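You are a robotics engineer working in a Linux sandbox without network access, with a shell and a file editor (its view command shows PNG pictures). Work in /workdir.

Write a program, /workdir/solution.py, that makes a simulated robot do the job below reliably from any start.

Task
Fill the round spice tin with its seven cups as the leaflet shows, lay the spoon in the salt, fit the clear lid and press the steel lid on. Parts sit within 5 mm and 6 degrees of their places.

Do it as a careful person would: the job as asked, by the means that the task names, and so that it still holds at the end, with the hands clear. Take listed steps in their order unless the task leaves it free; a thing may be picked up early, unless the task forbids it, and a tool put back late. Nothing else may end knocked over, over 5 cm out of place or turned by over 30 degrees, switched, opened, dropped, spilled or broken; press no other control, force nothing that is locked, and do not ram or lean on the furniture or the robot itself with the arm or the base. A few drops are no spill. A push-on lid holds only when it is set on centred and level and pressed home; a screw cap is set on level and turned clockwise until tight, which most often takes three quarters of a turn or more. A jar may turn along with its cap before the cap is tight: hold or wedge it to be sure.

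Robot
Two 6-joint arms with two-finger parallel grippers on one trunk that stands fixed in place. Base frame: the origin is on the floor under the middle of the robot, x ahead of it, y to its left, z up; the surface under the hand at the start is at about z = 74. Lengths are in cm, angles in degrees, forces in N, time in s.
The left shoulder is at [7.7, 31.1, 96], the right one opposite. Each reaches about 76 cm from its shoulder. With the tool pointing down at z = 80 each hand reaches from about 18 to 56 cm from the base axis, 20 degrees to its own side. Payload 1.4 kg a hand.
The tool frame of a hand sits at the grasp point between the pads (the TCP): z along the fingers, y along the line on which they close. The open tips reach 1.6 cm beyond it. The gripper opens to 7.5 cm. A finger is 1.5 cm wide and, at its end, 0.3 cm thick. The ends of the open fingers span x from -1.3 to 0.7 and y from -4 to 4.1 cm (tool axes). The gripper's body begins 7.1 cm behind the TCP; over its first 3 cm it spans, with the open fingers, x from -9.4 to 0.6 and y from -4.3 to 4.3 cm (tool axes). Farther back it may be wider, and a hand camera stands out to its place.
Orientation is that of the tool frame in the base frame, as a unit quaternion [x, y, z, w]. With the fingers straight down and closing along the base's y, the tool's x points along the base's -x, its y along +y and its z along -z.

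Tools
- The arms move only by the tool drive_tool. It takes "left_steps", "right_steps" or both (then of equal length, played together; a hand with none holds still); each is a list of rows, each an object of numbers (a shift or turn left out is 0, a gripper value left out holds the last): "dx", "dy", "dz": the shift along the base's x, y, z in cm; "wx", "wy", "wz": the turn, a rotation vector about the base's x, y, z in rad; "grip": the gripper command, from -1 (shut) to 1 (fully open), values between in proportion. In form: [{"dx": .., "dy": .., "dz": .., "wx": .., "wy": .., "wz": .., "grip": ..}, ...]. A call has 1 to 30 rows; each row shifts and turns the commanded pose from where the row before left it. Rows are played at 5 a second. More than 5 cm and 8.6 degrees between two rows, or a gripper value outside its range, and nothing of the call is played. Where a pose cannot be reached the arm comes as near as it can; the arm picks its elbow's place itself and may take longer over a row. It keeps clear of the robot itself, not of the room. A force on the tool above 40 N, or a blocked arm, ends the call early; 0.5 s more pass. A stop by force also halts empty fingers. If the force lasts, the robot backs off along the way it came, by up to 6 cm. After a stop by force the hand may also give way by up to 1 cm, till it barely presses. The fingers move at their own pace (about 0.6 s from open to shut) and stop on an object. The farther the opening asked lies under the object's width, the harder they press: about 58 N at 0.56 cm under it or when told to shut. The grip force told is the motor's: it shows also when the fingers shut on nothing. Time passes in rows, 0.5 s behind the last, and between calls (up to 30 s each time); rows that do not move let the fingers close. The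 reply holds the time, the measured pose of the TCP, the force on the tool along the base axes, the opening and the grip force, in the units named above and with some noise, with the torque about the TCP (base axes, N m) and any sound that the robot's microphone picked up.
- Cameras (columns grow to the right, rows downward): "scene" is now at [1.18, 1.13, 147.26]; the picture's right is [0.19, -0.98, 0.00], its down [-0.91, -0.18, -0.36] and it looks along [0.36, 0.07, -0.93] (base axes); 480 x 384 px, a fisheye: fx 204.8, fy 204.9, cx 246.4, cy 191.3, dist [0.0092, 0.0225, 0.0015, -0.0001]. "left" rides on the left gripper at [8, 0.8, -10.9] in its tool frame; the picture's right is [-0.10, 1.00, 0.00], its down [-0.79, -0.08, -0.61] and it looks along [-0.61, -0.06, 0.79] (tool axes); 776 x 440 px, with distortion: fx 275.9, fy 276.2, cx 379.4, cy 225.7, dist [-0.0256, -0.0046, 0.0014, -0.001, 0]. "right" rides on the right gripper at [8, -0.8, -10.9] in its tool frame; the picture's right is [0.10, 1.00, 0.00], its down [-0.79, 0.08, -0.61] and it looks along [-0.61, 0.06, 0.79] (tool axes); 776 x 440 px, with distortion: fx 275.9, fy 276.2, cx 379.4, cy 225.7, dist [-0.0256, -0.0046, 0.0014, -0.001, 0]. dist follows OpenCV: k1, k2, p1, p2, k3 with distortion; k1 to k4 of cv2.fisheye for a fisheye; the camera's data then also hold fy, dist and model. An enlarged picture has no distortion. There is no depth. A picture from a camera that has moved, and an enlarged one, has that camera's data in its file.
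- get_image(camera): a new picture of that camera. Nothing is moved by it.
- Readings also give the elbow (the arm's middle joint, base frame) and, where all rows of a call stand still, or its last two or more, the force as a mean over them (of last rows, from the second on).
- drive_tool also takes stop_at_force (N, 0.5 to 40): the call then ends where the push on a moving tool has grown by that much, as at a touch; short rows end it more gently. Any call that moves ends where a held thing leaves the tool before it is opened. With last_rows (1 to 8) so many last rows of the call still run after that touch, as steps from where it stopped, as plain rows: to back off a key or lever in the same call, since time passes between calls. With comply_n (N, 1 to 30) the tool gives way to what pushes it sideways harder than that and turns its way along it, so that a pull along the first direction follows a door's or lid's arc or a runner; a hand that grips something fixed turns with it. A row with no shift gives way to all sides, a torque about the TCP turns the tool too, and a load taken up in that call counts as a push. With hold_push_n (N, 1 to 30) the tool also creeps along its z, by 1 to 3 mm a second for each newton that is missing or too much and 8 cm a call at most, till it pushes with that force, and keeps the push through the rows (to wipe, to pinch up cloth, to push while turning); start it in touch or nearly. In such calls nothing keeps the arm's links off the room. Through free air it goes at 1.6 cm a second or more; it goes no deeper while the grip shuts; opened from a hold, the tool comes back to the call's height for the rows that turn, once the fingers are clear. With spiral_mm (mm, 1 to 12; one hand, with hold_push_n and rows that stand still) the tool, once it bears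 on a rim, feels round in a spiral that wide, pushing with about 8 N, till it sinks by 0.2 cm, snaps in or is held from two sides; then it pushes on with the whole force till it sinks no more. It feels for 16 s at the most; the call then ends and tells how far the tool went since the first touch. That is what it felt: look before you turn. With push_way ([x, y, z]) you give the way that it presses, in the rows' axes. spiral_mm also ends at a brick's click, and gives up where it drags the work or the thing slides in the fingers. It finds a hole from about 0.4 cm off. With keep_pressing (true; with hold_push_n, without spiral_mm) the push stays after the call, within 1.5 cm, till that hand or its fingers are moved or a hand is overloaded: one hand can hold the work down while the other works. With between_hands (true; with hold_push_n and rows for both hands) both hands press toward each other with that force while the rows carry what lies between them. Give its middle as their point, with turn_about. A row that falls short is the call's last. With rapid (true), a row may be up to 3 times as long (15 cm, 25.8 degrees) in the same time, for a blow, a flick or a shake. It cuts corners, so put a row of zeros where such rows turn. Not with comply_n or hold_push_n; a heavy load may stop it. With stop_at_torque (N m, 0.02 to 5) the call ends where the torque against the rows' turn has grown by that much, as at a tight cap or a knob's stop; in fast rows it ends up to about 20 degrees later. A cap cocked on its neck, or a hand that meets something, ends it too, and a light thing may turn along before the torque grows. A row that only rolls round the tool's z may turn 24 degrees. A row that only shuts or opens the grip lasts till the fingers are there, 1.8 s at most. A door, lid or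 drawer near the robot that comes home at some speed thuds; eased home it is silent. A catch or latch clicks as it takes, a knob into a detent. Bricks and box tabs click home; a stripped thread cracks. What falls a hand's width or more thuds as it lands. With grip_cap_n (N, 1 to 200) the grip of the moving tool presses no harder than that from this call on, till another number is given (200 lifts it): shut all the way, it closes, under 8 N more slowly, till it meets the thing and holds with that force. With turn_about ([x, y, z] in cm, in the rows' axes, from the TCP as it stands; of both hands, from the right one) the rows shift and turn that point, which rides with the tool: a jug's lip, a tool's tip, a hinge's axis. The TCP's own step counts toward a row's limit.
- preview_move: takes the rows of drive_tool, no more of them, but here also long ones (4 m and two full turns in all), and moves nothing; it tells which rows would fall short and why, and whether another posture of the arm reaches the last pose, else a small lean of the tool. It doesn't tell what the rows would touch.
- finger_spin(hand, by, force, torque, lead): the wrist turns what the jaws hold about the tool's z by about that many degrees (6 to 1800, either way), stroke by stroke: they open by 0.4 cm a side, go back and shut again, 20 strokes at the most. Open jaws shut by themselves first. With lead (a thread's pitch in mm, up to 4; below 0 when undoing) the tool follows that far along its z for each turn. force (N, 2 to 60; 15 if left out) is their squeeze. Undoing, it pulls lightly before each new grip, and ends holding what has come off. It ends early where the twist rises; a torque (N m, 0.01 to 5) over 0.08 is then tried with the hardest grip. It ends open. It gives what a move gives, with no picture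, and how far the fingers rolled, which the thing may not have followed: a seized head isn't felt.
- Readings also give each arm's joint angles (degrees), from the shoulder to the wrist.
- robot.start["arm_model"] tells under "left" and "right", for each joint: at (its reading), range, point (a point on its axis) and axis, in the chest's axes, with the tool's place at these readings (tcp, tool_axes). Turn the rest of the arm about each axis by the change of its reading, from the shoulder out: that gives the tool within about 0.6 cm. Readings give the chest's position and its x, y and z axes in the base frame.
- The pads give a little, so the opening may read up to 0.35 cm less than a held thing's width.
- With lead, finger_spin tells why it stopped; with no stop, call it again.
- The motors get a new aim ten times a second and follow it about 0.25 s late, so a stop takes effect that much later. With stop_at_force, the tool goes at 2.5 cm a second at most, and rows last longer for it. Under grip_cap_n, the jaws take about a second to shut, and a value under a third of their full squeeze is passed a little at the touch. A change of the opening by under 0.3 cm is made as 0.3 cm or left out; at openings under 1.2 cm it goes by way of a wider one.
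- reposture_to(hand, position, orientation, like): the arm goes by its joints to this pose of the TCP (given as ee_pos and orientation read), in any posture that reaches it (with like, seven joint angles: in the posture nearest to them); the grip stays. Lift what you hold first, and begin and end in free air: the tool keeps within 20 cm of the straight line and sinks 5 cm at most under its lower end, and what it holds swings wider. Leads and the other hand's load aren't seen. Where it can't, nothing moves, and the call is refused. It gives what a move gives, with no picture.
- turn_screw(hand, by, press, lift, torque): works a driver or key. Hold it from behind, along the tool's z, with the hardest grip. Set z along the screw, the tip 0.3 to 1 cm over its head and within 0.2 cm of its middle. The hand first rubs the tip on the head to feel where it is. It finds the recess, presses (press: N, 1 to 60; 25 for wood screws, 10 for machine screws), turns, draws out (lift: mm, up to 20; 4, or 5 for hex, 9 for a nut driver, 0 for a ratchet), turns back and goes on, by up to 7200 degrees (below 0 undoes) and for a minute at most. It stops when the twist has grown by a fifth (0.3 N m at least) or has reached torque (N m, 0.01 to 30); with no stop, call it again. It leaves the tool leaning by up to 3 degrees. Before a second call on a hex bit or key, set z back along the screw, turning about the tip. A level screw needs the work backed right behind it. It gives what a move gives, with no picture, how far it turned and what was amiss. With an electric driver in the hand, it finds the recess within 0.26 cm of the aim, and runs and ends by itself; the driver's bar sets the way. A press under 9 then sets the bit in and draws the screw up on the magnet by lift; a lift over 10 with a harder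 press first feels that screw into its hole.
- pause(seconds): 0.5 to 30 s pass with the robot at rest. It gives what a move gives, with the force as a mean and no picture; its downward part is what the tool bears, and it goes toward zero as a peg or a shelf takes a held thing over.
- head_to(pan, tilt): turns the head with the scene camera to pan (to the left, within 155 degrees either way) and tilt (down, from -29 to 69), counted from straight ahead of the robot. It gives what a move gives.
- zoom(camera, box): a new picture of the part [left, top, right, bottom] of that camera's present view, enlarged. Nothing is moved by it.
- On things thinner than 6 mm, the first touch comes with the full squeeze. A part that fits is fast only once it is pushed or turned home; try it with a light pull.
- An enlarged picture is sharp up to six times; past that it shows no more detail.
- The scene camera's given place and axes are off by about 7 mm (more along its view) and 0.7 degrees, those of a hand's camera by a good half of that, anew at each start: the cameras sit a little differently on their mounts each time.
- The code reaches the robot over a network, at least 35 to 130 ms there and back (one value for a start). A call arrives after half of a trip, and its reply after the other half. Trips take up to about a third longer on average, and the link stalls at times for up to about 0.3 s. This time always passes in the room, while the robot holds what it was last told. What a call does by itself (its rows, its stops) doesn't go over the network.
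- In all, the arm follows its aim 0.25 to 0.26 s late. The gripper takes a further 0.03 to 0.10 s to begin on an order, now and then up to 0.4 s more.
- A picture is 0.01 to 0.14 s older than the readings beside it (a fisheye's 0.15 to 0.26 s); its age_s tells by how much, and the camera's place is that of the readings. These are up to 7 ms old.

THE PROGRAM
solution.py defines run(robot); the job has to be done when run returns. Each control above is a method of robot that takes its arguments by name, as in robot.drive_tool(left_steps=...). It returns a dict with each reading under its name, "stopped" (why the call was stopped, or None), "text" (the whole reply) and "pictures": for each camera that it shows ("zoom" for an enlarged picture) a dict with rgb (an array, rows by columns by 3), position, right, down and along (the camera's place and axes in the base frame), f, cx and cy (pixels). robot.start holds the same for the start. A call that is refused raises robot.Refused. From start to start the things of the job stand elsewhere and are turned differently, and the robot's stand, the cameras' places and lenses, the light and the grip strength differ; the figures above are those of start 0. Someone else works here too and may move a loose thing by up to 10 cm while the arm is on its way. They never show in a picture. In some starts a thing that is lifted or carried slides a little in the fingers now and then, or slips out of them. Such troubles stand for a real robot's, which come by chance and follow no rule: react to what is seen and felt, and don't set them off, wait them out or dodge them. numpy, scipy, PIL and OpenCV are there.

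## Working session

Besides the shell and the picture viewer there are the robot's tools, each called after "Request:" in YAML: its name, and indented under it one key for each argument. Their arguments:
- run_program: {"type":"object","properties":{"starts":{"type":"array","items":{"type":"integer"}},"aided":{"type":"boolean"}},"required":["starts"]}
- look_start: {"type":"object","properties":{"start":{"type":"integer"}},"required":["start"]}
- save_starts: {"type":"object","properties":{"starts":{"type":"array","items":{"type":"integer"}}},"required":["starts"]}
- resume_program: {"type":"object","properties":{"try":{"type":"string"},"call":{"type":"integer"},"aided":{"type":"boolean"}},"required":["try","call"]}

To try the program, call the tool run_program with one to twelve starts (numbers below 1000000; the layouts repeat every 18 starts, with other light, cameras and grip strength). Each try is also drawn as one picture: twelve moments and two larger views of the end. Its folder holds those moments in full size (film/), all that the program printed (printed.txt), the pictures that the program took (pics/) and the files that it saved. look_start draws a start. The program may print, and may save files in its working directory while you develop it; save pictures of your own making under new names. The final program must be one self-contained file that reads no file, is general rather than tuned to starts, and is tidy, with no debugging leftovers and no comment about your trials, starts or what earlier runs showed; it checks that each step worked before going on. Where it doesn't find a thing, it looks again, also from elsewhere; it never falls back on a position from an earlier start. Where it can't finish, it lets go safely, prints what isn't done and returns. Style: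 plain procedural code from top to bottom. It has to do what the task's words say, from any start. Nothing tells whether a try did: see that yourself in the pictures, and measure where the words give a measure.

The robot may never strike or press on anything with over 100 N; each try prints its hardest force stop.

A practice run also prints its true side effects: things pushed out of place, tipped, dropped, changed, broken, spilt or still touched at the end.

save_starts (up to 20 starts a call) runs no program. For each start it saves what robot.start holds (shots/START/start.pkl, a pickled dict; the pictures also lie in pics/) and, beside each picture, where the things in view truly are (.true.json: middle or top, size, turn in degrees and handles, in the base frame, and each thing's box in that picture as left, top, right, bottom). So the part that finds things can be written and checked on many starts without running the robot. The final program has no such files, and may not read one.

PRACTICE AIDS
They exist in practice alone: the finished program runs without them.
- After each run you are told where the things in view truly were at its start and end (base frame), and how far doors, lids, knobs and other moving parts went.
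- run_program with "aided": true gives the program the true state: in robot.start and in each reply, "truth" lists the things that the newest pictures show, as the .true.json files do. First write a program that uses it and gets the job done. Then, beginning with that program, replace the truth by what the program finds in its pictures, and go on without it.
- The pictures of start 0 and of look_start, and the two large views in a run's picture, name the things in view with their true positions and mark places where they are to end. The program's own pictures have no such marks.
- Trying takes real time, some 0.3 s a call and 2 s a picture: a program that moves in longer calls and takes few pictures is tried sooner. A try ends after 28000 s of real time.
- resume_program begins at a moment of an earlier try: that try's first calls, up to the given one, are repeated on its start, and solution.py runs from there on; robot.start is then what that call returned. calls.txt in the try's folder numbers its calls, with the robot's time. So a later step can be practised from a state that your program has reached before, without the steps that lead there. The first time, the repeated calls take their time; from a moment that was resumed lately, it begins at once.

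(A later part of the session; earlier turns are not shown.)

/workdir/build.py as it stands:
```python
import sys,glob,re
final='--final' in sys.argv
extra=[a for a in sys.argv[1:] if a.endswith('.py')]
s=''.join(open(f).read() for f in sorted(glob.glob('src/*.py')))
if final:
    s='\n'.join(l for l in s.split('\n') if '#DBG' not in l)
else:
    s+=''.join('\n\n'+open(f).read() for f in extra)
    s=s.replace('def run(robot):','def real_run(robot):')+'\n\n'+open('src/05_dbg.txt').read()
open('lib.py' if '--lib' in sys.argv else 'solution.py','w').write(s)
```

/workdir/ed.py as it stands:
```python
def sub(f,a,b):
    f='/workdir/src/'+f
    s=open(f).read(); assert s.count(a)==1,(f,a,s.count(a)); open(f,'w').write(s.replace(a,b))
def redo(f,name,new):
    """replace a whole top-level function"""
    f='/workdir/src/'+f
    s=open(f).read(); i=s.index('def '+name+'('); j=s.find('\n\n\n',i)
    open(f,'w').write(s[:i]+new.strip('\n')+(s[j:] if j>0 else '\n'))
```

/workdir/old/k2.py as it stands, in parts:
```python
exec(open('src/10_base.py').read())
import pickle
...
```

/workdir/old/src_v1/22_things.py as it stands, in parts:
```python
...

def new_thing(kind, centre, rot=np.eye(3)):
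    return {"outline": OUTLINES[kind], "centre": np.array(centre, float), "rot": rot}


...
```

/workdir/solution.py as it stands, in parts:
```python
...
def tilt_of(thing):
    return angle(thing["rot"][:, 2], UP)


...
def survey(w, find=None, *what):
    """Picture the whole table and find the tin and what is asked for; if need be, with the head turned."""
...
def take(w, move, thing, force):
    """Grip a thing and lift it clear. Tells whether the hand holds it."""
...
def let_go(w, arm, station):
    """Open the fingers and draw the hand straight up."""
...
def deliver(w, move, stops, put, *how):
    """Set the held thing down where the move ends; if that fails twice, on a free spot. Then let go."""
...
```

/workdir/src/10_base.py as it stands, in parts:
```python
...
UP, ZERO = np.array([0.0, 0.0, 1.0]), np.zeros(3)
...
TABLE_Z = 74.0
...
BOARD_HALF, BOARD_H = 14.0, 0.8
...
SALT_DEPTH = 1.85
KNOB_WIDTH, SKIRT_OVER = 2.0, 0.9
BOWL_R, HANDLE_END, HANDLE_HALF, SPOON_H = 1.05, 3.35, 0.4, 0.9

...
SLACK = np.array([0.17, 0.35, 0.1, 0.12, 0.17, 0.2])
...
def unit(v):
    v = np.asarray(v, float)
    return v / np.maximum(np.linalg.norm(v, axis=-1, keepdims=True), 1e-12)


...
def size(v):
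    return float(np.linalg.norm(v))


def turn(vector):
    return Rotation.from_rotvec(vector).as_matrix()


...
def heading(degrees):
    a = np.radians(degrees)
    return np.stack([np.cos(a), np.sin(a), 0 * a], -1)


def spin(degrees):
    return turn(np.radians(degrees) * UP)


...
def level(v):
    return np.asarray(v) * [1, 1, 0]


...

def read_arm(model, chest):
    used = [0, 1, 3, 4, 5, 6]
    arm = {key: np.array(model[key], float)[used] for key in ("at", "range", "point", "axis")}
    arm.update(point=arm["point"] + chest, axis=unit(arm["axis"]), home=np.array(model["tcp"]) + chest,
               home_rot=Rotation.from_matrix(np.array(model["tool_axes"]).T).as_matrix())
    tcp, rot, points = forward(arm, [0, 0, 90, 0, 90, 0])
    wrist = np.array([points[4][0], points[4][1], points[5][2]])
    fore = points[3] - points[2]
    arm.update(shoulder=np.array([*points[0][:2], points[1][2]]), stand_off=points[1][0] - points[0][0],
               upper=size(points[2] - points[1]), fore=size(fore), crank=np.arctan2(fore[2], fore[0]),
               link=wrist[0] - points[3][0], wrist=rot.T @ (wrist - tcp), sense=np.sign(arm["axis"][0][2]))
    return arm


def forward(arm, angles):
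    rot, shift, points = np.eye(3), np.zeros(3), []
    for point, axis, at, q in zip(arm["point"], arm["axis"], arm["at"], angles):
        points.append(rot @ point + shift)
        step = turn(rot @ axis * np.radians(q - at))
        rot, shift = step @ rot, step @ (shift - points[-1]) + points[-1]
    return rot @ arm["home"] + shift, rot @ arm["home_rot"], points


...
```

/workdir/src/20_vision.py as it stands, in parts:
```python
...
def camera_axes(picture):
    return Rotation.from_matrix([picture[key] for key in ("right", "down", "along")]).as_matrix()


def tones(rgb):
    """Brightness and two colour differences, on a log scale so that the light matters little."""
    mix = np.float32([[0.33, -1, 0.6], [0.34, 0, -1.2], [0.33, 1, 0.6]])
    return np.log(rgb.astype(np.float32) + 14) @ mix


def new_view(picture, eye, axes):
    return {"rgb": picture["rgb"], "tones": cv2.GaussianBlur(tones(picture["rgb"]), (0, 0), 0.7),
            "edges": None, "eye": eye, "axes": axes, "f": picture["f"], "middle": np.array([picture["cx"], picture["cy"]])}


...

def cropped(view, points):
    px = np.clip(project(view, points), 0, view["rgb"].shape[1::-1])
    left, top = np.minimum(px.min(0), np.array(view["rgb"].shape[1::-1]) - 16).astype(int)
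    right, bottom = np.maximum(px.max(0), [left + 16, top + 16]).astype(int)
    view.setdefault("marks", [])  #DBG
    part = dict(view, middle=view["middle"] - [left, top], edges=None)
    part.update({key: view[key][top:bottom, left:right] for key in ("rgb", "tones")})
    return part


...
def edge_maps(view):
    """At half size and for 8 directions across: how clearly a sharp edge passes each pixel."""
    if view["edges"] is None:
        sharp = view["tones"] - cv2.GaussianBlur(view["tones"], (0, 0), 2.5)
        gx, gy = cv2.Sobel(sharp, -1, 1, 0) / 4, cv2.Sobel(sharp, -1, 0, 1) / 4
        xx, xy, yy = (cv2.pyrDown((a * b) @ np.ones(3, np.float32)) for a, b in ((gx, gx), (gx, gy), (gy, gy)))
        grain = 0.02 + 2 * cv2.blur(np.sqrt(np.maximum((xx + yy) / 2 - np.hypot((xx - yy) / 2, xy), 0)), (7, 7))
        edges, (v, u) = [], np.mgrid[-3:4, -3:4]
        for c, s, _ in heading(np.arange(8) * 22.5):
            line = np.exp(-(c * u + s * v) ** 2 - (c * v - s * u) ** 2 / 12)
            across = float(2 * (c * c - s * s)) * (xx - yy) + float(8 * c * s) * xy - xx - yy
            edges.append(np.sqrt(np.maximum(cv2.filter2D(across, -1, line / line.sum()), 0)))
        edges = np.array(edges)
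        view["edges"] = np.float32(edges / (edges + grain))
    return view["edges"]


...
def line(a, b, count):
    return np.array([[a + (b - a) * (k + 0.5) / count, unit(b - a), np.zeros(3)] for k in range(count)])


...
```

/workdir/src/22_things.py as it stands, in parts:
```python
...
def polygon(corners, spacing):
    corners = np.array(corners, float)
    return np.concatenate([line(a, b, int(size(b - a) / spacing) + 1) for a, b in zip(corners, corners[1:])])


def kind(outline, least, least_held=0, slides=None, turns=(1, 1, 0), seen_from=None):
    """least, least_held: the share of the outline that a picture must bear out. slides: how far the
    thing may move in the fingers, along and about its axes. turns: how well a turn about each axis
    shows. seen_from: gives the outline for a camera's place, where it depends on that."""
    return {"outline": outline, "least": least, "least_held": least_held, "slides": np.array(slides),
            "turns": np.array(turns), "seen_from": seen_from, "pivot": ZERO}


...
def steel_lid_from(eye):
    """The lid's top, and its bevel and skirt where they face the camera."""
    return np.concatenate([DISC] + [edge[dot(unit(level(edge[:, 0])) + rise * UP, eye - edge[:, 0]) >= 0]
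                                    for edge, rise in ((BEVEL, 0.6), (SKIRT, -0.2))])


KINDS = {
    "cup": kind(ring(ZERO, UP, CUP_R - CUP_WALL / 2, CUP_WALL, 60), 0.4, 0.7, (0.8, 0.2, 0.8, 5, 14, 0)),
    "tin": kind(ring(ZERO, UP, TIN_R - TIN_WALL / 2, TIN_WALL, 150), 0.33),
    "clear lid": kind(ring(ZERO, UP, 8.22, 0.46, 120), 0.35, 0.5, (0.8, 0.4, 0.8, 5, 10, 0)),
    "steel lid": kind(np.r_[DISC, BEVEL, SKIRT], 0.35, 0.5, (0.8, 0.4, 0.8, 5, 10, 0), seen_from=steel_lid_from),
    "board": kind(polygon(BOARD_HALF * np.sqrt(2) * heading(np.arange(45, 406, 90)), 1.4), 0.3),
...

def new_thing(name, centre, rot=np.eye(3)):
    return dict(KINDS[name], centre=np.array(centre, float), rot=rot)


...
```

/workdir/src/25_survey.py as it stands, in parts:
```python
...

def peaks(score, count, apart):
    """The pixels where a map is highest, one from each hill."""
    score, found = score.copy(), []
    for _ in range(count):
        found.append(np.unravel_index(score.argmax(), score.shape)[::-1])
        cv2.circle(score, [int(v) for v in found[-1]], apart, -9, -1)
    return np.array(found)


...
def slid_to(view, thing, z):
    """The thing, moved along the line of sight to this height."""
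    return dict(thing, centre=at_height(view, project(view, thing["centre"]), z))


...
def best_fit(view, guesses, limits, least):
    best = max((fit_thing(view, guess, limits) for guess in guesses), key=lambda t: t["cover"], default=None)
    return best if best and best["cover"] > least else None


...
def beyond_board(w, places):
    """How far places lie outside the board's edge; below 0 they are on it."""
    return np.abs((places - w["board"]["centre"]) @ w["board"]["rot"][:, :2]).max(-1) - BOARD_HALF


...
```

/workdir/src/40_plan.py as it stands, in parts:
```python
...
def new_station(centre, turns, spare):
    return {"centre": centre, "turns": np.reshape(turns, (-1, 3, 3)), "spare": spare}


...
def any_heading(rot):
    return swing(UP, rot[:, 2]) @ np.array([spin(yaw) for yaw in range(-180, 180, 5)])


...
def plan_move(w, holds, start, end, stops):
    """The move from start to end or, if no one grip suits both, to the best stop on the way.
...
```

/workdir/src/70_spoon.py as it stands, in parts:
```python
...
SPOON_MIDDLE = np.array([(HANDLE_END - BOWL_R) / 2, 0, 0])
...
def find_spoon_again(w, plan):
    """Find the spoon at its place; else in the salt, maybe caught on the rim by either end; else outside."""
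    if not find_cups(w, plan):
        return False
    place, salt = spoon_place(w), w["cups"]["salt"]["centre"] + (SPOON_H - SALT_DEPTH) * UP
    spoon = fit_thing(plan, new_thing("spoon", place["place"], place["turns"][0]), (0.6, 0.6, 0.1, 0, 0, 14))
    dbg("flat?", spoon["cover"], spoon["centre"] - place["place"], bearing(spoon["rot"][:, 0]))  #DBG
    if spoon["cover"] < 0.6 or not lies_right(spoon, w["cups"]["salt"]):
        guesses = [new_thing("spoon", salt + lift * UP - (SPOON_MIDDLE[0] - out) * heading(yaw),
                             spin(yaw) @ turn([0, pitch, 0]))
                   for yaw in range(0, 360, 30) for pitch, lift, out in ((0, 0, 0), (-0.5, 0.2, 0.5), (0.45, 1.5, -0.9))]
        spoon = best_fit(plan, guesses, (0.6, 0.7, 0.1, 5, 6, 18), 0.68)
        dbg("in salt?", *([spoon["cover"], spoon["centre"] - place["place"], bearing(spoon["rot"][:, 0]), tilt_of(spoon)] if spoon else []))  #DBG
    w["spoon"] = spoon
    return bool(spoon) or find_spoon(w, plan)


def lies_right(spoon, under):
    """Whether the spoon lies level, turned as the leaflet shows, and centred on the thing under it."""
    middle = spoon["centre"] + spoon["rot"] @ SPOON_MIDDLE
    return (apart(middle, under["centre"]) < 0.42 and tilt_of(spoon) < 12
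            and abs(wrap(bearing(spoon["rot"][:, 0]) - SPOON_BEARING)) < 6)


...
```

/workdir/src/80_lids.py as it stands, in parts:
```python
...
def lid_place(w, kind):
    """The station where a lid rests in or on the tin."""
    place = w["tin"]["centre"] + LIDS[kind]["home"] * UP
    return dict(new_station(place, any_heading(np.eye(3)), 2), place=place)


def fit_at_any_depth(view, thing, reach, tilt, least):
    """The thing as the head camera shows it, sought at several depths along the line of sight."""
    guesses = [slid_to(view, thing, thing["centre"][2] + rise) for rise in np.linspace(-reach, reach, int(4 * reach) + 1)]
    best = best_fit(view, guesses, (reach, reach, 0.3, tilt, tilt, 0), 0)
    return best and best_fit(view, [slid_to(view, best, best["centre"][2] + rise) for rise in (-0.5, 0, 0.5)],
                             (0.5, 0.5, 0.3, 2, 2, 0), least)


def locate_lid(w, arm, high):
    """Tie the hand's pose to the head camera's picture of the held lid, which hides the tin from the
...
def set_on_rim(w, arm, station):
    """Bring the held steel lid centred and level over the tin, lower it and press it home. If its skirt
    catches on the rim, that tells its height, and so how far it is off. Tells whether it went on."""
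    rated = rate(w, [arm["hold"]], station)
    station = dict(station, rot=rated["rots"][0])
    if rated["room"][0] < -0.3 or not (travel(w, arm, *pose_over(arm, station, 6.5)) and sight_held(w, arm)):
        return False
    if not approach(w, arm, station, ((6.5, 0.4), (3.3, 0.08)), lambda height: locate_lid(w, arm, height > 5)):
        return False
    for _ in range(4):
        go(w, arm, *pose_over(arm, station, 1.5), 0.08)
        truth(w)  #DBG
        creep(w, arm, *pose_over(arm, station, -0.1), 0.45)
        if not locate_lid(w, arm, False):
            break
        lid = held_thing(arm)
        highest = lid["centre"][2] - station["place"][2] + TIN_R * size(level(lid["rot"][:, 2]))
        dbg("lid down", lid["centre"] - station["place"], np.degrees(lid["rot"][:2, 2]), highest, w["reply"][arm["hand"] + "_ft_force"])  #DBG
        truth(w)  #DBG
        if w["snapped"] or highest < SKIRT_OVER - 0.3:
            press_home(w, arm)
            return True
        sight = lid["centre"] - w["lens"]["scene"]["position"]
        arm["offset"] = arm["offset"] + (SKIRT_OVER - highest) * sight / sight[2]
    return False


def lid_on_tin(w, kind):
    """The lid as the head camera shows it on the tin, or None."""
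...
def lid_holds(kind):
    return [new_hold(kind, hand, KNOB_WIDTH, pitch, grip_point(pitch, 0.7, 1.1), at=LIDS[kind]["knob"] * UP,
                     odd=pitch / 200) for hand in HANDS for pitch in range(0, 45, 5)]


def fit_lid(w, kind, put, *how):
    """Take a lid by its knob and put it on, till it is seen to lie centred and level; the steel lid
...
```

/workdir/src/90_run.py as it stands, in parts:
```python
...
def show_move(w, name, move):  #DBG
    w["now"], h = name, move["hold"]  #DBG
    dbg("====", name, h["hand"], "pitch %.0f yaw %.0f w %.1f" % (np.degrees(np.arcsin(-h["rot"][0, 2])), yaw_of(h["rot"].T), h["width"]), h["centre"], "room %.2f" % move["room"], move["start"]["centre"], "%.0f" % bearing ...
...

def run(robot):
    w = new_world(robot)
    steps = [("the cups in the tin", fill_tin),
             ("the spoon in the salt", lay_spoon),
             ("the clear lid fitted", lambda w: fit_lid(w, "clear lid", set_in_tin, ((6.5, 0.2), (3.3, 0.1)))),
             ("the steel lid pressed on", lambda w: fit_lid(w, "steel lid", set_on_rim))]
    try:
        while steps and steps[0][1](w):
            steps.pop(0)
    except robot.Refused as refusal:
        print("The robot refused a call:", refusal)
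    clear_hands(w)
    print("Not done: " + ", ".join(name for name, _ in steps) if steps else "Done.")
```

```bash
cd /workdir && cp -r src old/src_v9 && python3 build.py --final && wc -l solution.py && awk 'length>120{print FILENAME": "FNR": "length": "$0}' solution.py; python3 - <<'E'
import ast,re,collections
s=open('solution.py').read(); t=ast.parse(s)
names=collections.Counter(n.id for n in ast.walk(t) if isinstance(n,ast.Name) and isinstance(n.ctx,ast.Load))
for n in t.body:
    if isinstance(n,ast.FunctionDef):
        if not names[n.name]: print('unused fn',n.name)
        st={x.id for x in ast.walk(n) if isinstance(x,ast.Name) and isinstance(x.ctx,ast.Store)}|{a.arg for a in n.args.args}
        ld={x.id for x in ast.walk(n) if isinstance(x,ast.Name) and isinstance(x.ctx,ast.Load)}
        if st-ld-{'_'}: print('unused local',n.name,st-ld-{'_'})
        top={m.name for m in t.body if isinstance(m,ast.FunctionDef)}
        if st&top: print('shadows',n.name,st&top)
    elif isinstance(n,ast.Assign):
        for x in ast.walk(n):
            if isinstance(x,ast.Name) and isinstance(x.ctx,ast.Store) and x.id.isupper() and not names[x.id]: print('unused const',x.id)
keys=collections.Counter(re.findall(r'"([a-z_ ]+)"',s))
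print([k for k,c in keys.items() if c==1])
print([n.name for n in t.body if isinstance(n,ast.FunctionDef) and not ast.get_docstring(n) and n.end_lineno-n.lineno>4])
E
grep -n "#" solution.py | grep -v "# ----"
```

```text
1594 solution.py
solution.py: 190: 123:             "edges": None, "eye": eye, "axes": axes, "f": picture["f"], "middle": np.array([picture["cx"], picture["cy"]])}
solution.py: 385: 123: HANDLE = polygon([[x, y * HANDLE_HALF, 0] for x, y in ((BOWL_R, -1), (HANDLE_END, -1), (HANDLE_END, 1), (BOWL_R, 1))], 0.1)
solution.py: 1013: 125:         best.append(np.argmax(np.minimum(rooms[-1], 0.8) + rot[:, :, 1] @ np.cross(UP, unit(pos[0] - arm["shoulder"])) / 50))
solution.py: 1122: 123:     error = min(((tips[:, 2] - TABLE_Z - BOARD_H * (beyond_board(w, tips) < edge)).min() for edge in (-0.4, 0.4)), key=abs)
solution.py: 1422: 121:                    for yaw in range(0, 360, 30) for pitch, lift, out in ((0, 0, 0), (-0.5, 0.2, 0.5), (0.45, 1.5, -0.9))]
solution.py: 1462: 122:     guesses = [slid_to(view, thing, thing["centre"][2] + rise) for rise in np.linspace(-reach, reach, int(4 * reach) + 1)]
solution.py: 1541: 124:         move = plan_move(w, lid_holds(kind), new_station(lid["centre"], any_heading(lid["rot"]), 3), lid_place(w, kind), [])
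solution.py: 1567: 134:         arm.update(hand=hand, other=other, offset=ZERO, tilt=np.eye(3), offsets=[ZERO], slack=np.zeros(6), parked=False, loaded=False,
shadows edge_maps {'line'}
shadows steel_lid_from {'rise'}
shadows peaks {'apart'}
shadows likely_places {'kind'}
shadows find_lid {'kind'}
shadows has_knob {'kind'}
shadows new_hold {'kind'}
shadows lid_place {'kind'}
shadows fit_at_any_depth {'rise'}
shadows lid_on_tin {'kind'}
shadows lid_holds {'kind'}
shadows fit_lid {'kind'}
unused fn run
['left', 'tcp', 'tool_axes', 'home_rot', 'wrist', 'stand_off', 'upper', 'fore', 'crank', 'down', 'along', 'zoom', 'text', '_ee_pos', '_finger_gap', '_orientation', '_steps', 'stopped', 'dy', 'dz', 'wx', 'wy', 'wz', 'grip', 'odd', 'by_touch', 'arm_model', 'chest position', 'the cups in the tin', 'the spoon in the salt', 'the clear lid fitted', 'the steel lid pressed on']
['read_arm', 'forward', 'cropped', 'run']
16:# The parts.
29:# The leaflet: the salt first, in the middle; then the ring, by bearing from straight ahead.
35:# A finger, in tool axes: its straight edge, its end, and how it widens and thickens from there.
39:# Moving and looking.
275:# An outline is an array of points by 3 by 3: each point, the line's direction there, and half the
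276:# width of the line, if it is a band with two edges such as the top of a thin wall.
370:# A thing is a dict with its "outline", its "centre" (the middle of its top) and its turn "rot".
930:# A hold is a thing as it lies in a hand's tool axes. A station is a place where a thing is taken or
931:# set down: its "centre", the "turns" that it may have there and the fingers' "spare" opening.
932:# A station in or on the tin also has the thing's final "place".
1330:# With the bowl behind the fingers a picture can't tell the spoon's distance, so its depth in them is kept.
```

```bash
cd /workdir && python3 - <<'E'
from ed import *
import re
sub('20_vision.py','''    return {"rgb": picture["rgb"], "tones": cv2.GaussianBlur(tones(picture["rgb"]), (0, 0), 0.7),
            "edges": None, "eye": eye, "axes": axes, "f": picture["f"], "middle": np.array([picture["cx"], picture["cy"]])}''',
'''    return {"rgb": picture["rgb"], "tones": cv2.GaussianBlur(tones(picture["rgb"]), (0, 0), 0.7), "edges": None,
            "eye": eye, "axes": axes, "f": picture["f"], "middle": np.array([picture["cx"], picture["cy"]])}''')
sub('20_vision.py','''            line = np.exp(''','''            stroke = np.exp(''')
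sub('20_vision.py','line / line.sum()','stroke / stroke.sum()')
sub('20_vision.py','''def cropped(view, points):
''','''def cropped(view, points):
    """The part of a view that holds these points."""
''')
sub('22_things.py','''HANDLE = polygon([[x, y * HANDLE_HALF, 0] for x, y in ((BOWL_R, -1), (HANDLE_END, -1), (HANDLE_END, 1), (BOWL_R, 1))], 0.1)''',
'''HANDLE = polygon([[BOWL_R, -HANDLE_HALF, 0], [HANDLE_END, -HANDLE_HALF, 0],
                  [HANDLE_END, HANDLE_HALF, 0], [BOWL_R, HANDLE_HALF, 0]], 0.1)''')
sub('22_things.py','''+ rise * UP, eye - edge[:, 0]) >= 0]
                                    for edge, rise in''','''+ slope * UP, eye - edge[:, 0]) >= 0]
                                    for edge, slope in''')
sub('22_things.py','def kind(outline,','def new_kind(outline,')
s=open('src/22_things.py').read()
s=s.replace('": kind(','": new_kind(')
s=s.replace('''def new_thing(name, centre, rot=np.eye(3)):
    return dict(KINDS[name],''','''def new_thing(kind, centre, rot=np.eye(3)):
    return dict(KINDS[kind],''')
open('src/22_things.py','w').write(s)
sub('25_survey.py','def peaks(score, count, apart):','def peaks(score, count, spacing):')
sub('25_survey.py','found[-1]], apart, -9, -1)','found[-1]], spacing, -9, -1)')
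sub('40_plan.py','''        best.append(np.argmax(np.minimum(rooms[-1], 0.8) + rot[:, :, 1] @ np.cross(UP, unit(pos[0] - arm["shoulder"])) / 50))''',
'''        straight_wrist = rot[:, :, 1] @ np.cross(UP, unit(pos[0] - arm["shoulder"]))
        best.append(np.argmax(np.minimum(rooms[-1], 0.8) + straight_wrist / 50))''')
sub('50_handle.py','''    error = min(((tips[:, 2] - TABLE_Z - BOARD_H * (beyond_board(w, tips) < edge)).min() for edge in (-0.4, 0.4)), key=abs)''',
'''    grounds = [TABLE_Z + BOARD_H * (beyond_board(w, tips) < edge) for edge in (-0.4, 0.4)]
    error = min(((tips[:, 2] - ground).min() for ground in grounds), key=abs)''')
sub('70_spoon.py','''        guesses = [new_thing("spoon", salt + lift * UP - (SPOON_MIDDLE[0] - out) * heading(yaw),
                             spin(yaw) @ turn([0, pitch, 0]))
                   for yaw in range(0, 360, 30) for pitch, lift, out in ((0, 0, 0), (-0.5, 0.2, 0.5), (0.45, 1.5, -0.9))]''',
'''        guesses = [new_thing("spoon", salt + lift * UP - (SPOON_MIDDLE[0] - out) * heading(yaw),
                             spin(yaw) @ turn([0, pitch, 0]))
                   for yaw in range(0, 360, 30)
                   for pitch, lift, out in ((0, 0, 0), (-0.5, 0.2, 0.5), (0.45, 1.5, -0.9))]''')
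sub('70_spoon.py','< 0.42 and tilt_of','< 0.4 and tilt_of')
sub('70_spoon.py','SPOON_BEARING)) < 6)','SPOON_BEARING)) < 5)')
redo('80_lids.py','fit_at_any_depth','''def fit_at_any_depth(view, thing, reach, tilt, least):
    """The thing as the head camera shows it, sought at several depths along the line of sight."""
    heights = thing["centre"][2] + np.linspace(-reach, reach, int(4 * reach) + 1)
    best = best_fit(view, [slid_to(view, thing, z) for z in heights], (reach, reach, 0.3, tilt, tilt, 0), 0)
    if not best:
        return None
    heights = best["centre"][2] + np.array([-0.5, 0, 0.5])
    return best_fit(view, [slid_to(view, best, z) for z in heights], (0.5, 0.5, 0.3, 2, 2, 0), least)
''')
sub('80_lids.py','''        move = plan_move(w, lid_holds(kind), new_station(lid["centre"], any_heading(lid["rot"]), 3), lid_place(w, kind), [])
''','''        start = new_station(lid["centre"], any_heading(lid["rot"]), 3)
        move = plan_move(w, lid_holds(kind), start, lid_place(w, kind), [])
''')
sub('90_run.py','''        arm.update(hand=hand, other=other, offset=ZERO, tilt=np.eye(3), offsets=[ZERO], slack=np.zeros(6), parked=False, loaded=False,
                   fingers=[], eye=eye, eye_as_read=eye, axes=camera_axes(picture) @ arm["rot"])''',
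'''        arm.update(hand=hand, other=other, parked=False, loaded=False,
                   offset=ZERO, tilt=np.eye(3), offsets=[ZERO], slack=np.zeros(6),
                   fingers=[], eye=eye, eye_as_read=eye, axes=camera_axes(picture) @ arm["rot"])''')
sub('10_base.py','''def read_arm(model, chest):
''','''def read_arm(model, chest):
    """An arm's six moving joints and the lengths of its links."""
''')
sub('10_base.py','''def forward(arm, angles):
''','''def forward(arm, angles):
    """The tool's position and turn at these joint angles, and a point on each joint's axis."""
''')
E
cat ed.py; sed -n '/^def fit_lid/,$p' src/80_lids.py
```

```text
def sub(f,a,b):
    f='/workdir/src/'+f
    s=open(f).read(); assert s.count(a)==1,(f,a,s.count(a)); open(f,'w').write(s.replace(a,b))
def redo(f,name,new):
    """replace a whole top-level function"""
    f='/workdir/src/'+f
    s=open(f).read(); i=s.index('def '+name+'('); j=s.find('\n\n\n',i)
    open(f,'w').write(s[:i]+new.strip('\n')+(s[j:] if j>0 else '\n'))
def fit_lid(w, kind, put, *how):
    """Take a lid by its knob and put it on, till it is seen to lie centred and level; the steel lid
    must also have been heard to snap home."""
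    lid, w["snapped"] = None, False
    for _ in range(5):
        if not lid and not survey(w, find_lid, kind):
            return False
        lid = lid or w[kind]
        start = new_station(lid["centre"], any_heading(lid["rot"]), 3)
        move = plan_move(w, lid_holds(kind), start, lid_place(w, kind), [])
        show_move(w, {"clear lid": "clear inner lid", "steel lid": "spice tin lid"}[kind], move)  #DBG
        if take(w, move, lid, 45):
            deliver(w, move, [], put, *how)
        else:
            let_go(w, w[move["hold"]["hand"]], move["start"])
        lid = lid_on_tin(w, kind)
        if kind == "steel lid":
            if w["snapped"]:
                return bool(lid) and tilt_of(lid) < 2.5
        elif lid and size(lid["centre"] - lid_place(w, kind)["place"]) < 0.6 and tilt_of(lid) < 2:
            return True
    return False
```

```bash
cd /workdir && python3 - <<'E'
from ed import *
redo('80_lids.py','fit_lid','''def move_lid(w, kind, lid, put, *how):
    """Take a lid by its knob and put it on the tin."""
    start = new_station(lid["centre"], any_heading(lid["rot"]), 3)
    move = plan_move(w, lid_holds(kind), start, lid_place(w, kind), [])
    show_move(w, {"clear lid": "clear inner lid", "steel lid": "spice tin lid"}[kind], move)  #DBG
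    if take(w, move, lid, 45):
        deliver(w, move, [], put, *how)
    else:
        let_go(w, w[move["hold"]["hand"]], start)


def fit_clear_lid(w):
    """Put the clear lid in, till it is seen to lie level on the cups."""
    lid = None
    for _ in range(5):
        if not lid and not survey(w, find_lid, "clear lid"):
            break
        move_lid(w, "clear lid", lid or w["clear lid"], set_in_tin, ((6.5, 0.2), (3.3, 0.1)))
        lid = lid_on_tin(w, "clear lid")
        if lid and size(lid["centre"] - lid_place(w, "clear lid")["place"]) < 0.85 and tilt_of(lid) < 2:
            return True
    return False


def fit_steel_lid(w):
    """Put the steel lid on, till it is heard to snap home and seen to lie level."""
    lid, w["snapped"] = None, False
    for _ in range(5):
        if not lid and not survey(w, find_lid, "steel lid"):
            break
        move_lid(w, "steel lid", lid or w["steel lid"], set_on_rim)
        lid = lid_on_tin(w, "steel lid")
        if w["snapped"]:
            return bool(lid) and tilt_of(lid) < 2.5
    return False
''')
sub('90_run.py','''    steps = [("the cups in the tin", fill_tin),
             ("the spoon in the salt", lay_spoon),
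             ("the clear lid fitted", lambda w: fit_lid(w, "clear lid", set_in_tin, ((6.5, 0.2), (3.3, 0.1)))),
             ("the steel lid pressed on", lambda w: fit_lid(w, "steel lid", set_on_rim))]
    try:
        while steps and steps[0][1](w):
            steps.pop(0)
''','''    steps = {"the cups in the tin": fill_tin, "the spoon in the salt": lay_spoon,
             "the clear lid fitted": fit_clear_lid, "the steel lid pressed on": fit_steel_lid}
    undone = list(steps)
    try:
        for name, step in steps.items():
            if not step(w):
                break
            undone.remove(name)
''')
sub('90_run.py','''", ".join(name for name, _ in steps) if steps else''','''", ".join(undone) if undone else''')
sub('90_run.py','''def run(robot):
''','''def run(robot):
    """Do the steps in their order, each only once the one before is seen to have worked."""
''')
sub('10_base.py','''KNOB_WIDTH, SKIRT_OVER = 2.0, 0.9
''','''KNOB_WIDTH, SKIRT_OVERLAP = 2.0, 0.9
''')
s=open('src/80_lids.py').read().replace('SKIRT_OVER ','SKIRT_OVERLAP ');open('src/80_lids.py','w').write(s)
E
python3 build.py --final && awk 'length>120{print FNR": "length": "$0}' solution.py; grep -n "SKIRT_OVER" solution.py; grep -niE "dbg|truth|trial|start [0-9]|run [0-9]|open\(|pickle|TODO" solution.py; python3 -c "import solution"; sed -n 1,45p solution.py; tail -52 solution.py
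```

```text
26:KNOB_WIDTH, SKIRT_OVERLAP = 2.0, 0.9
1518:        if w["snapped"] or highest < SKIRT_OVERLAP - 0.3:
1522:        arm["offset"] = arm["offset"] + (SKIRT_OVERLAP - highest) * sight / sight[2]
"""Fill the round spice tin as its leaflet shows, lay the spoon in the salt and put both lids on.

The head camera finds the things. Every grip and every setting down is then steered by the hand's
own camera, which measures the round rims against the fingertips. Lengths are in cm.
"""
import cv2
import numpy as np
from scipy.optimize import linear_sum_assignment
from scipy.spatial.transform import Rotation

UP, ZERO = np.array([0.0, 0.0, 1.0]), np.zeros(3)
HANDS = ("left", "right")
TABLE_Z = 74.0
SURVEY_X, SURVEY_Y = (12, 84), (-88, 56)

# The parts.
CUP_R, CUP_H, CUP_WALL = 2.7, 4.0, 0.14
TIN_R, TIN_H, TIN_WALL, TIN_FLOOR = 8.86, 6.8, 0.11, 0.3
BOARD_HALF, BOARD_H = 14.0, 0.8
LIDS = {"clear lid": {"top": 0.4, "knob": 1.7, "home": -2.1}, "steel lid": {"top": 1.35, "knob": 1.75, "home": 0.45}}
SPICE_TONES = {"salt": (4.9, -0.02, -0.04), "fennel": (4.11, -0.48, -0.5), "chilli": (3.66, -1.23, 0.52),
               "turmeric": (4.11, -1.69, -0.66), "cumin": (3.68, -0.57, -0.05),
               "coriander": (4.34, -0.5, -0.16), "mustard": (3.34, -0.05, 0.01)}
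WOOD = -0.22
SALT_DEPTH = 1.85
KNOB_WIDTH, SKIRT_OVERLAP = 2.0, 0.9
BOWL_R, HANDLE_END, HANDLE_HALF, SPOON_H = 1.05, 3.35, 0.4, 0.9

# The leaflet: the salt first, in the middle; then the ring, by bearing from straight ahead.
RING_R = 5.73
RING = {"fennel": 120, "chilli": 60, "turmeric": 0, "cumin": 300, "coriander": 240, "mustard": 180}
CUPS = ("salt",) + tuple(RING)
SPOON_BEARING = -90

# A finger, in tool axes: its straight edge, its end, and how it widens and thickens from there.
EDGE_X, END_Z, END_WIDTH, END_THICK, WIDENS, THICKENS = 0.7, 1.6, 1.07, 0.3, 0.89, 0.17
OPEN, SPREAD = 7.5, 3.95

# Moving and looking.
HIGH = 89.0
TRUNK_X, TRUNK_H = 15.0, 12.0
SLACK = np.array([0.17, 0.35, 0.1, 0.12, 0.17, 0.2])
STILL = {"dx": 0.0}
HEAD_POSES = ((-3, 56), (12, 50), (-18, 62))

        if not lid and not survey(w, find_lid, "steel lid"):
            break
        move_lid(w, "steel lid", lid or w["steel lid"], set_on_rim)
        lid = lid_on_tin(w, "steel lid")
        if w["snapped"]:
            return bool(lid) and tilt_of(lid) < 2.5
    return False


# ---------------------------------------------------------------- the job

def new_world(robot):
    """All that the program knows: both arms, the cameras and the things as last seen."""
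    w = {"robot": robot, "lens": dict(robot.start["pictures"]), "head": None, "cups": {}, "spoon": None,
         "failed": [], "no spoon": [], "slides": dict.fromkeys(CUPS, 0), "snapped": False}
    for hand in HANDS:
        w[hand] = read_arm(robot.start["arm_model"][hand], np.array(robot.start["chest position"]))
    note(w, robot.start)
    for hand, other in zip(HANDS, HANDS[::-1]):
        arm, picture = w[hand], w["lens"][hand]
        eye = (picture["position"] - arm["pos"]) @ arm["rot"]
        arm.update(hand=hand, other=other, parked=False, loaded=False,
                   offset=ZERO, tilt=np.eye(3), offsets=[ZERO], slack=np.zeros(6),
                   fingers=[], eye=eye, eye_as_read=eye, axes=camera_axes(picture) @ arm["rot"])
    return w


def clear_hands(w):
    """Set down what a hand still holds where it took it from, and take both hands out of the way."""
    for hand in HANDS:
        arm = w[hand]
        if arm["loaded"]:
            set_on_ground(w, arm, arm["source"])
            let_go(w, arm, arm["source"])
        park(w, arm)


def run(robot):
    """Do the steps in their order, each only once the one before is seen to have worked."""
    w = new_world(robot)
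    steps = {"the cups in the tin": fill_tin, "the spoon in the salt": lay_spoon,
             "the clear lid fitted": fit_clear_lid, "the steel lid pressed on": fit_steel_lid}
    undone = list(steps)
    try:
        for name, step in steps.items():
            if not step(w):
                break
            undone.remove(name)
    except robot.Refused as refusal:
        print("The robot refused a call:", refusal)
    clear_hands(w)
    print("Not done: " + ", ".join(undone) if undone else "Done.")
```

```bash
cd /workdir && python3 - <<'E'
from ed import *
sub('10_base.py','''BOARD_HALF, BOARD_H = 14.0, 0.8
LIDS = {"clear lid": {"top": 0.4, "knob": 1.7, "home": -2.1}, "steel lid": {"top": 1.35, "knob": 1.75, "home": 0.45}}
SPICE_TONES = {"salt": (4.9, -0.02, -0.04), "fennel": (4.11, -0.48, -0.5), "chilli": (3.66, -1.23, 0.52),
               "turmeric": (4.11, -1.69, -0.66), "cumin": (3.68, -0.57, -0.05),
               "coriander": (4.34, -0.5, -0.16), "mustard": (3.34, -0.05, 0.01)}
WOOD = -0.22
SALT_DEPTH = 1.85
KNOB_WIDTH, SKIRT_OVERLAP = 2.0, 0.9
BOWL_R, HANDLE_END, HANDLE_HALF, SPOON_H = 1.05, 3.35, 0.4, 0.9
''','''BOARD_HALF, BOARD_H = 14.0, 0.8
BOWL_R, HANDLE_END, HANDLE_HALF, SPOON_H = 1.05, 3.35, 0.4, 0.9
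SALT_DEPTH = 1.85

# A lid's top above its lower edge, its knob above that top, and the top above the tin's rim once it is on.
LIDS = {"clear lid": {"top": 0.4, "knob": 1.7, "home": -2.1}, "steel lid": {"top": 1.35, "knob": 1.75, "home": 0.45}}
KNOB_WIDTH, SKIRT_OVERLAP = 2.0, 0.9

# Colours, as tones() gives them; wood is anything less blue than WOOD.
SPICE_TONES = {"salt": (4.9, -0.02, -0.04), "fennel": (4.11, -0.48, -0.5), "chilli": (3.66, -1.23, 0.52),
               "turmeric": (4.11, -1.69, -0.66), "cumin": (3.68, -0.57, -0.05),
               "coriander": (4.34, -0.5, -0.16), "mustard": (3.34, -0.05, 0.01)}
WOOD = -0.22
''')
sub('10_base.py','# Moving and looking.\n','# Moving and looking. SLACK: how far each joint, in degrees, trails its command by friction.\n')
E
python3 build.py --final && python3 -c "import solution" && cp solution.py old/final_v1.py && md5sum solution.py
```

```text
77e0e04ee4ad20621497e5cf707f690a  solution.py
```

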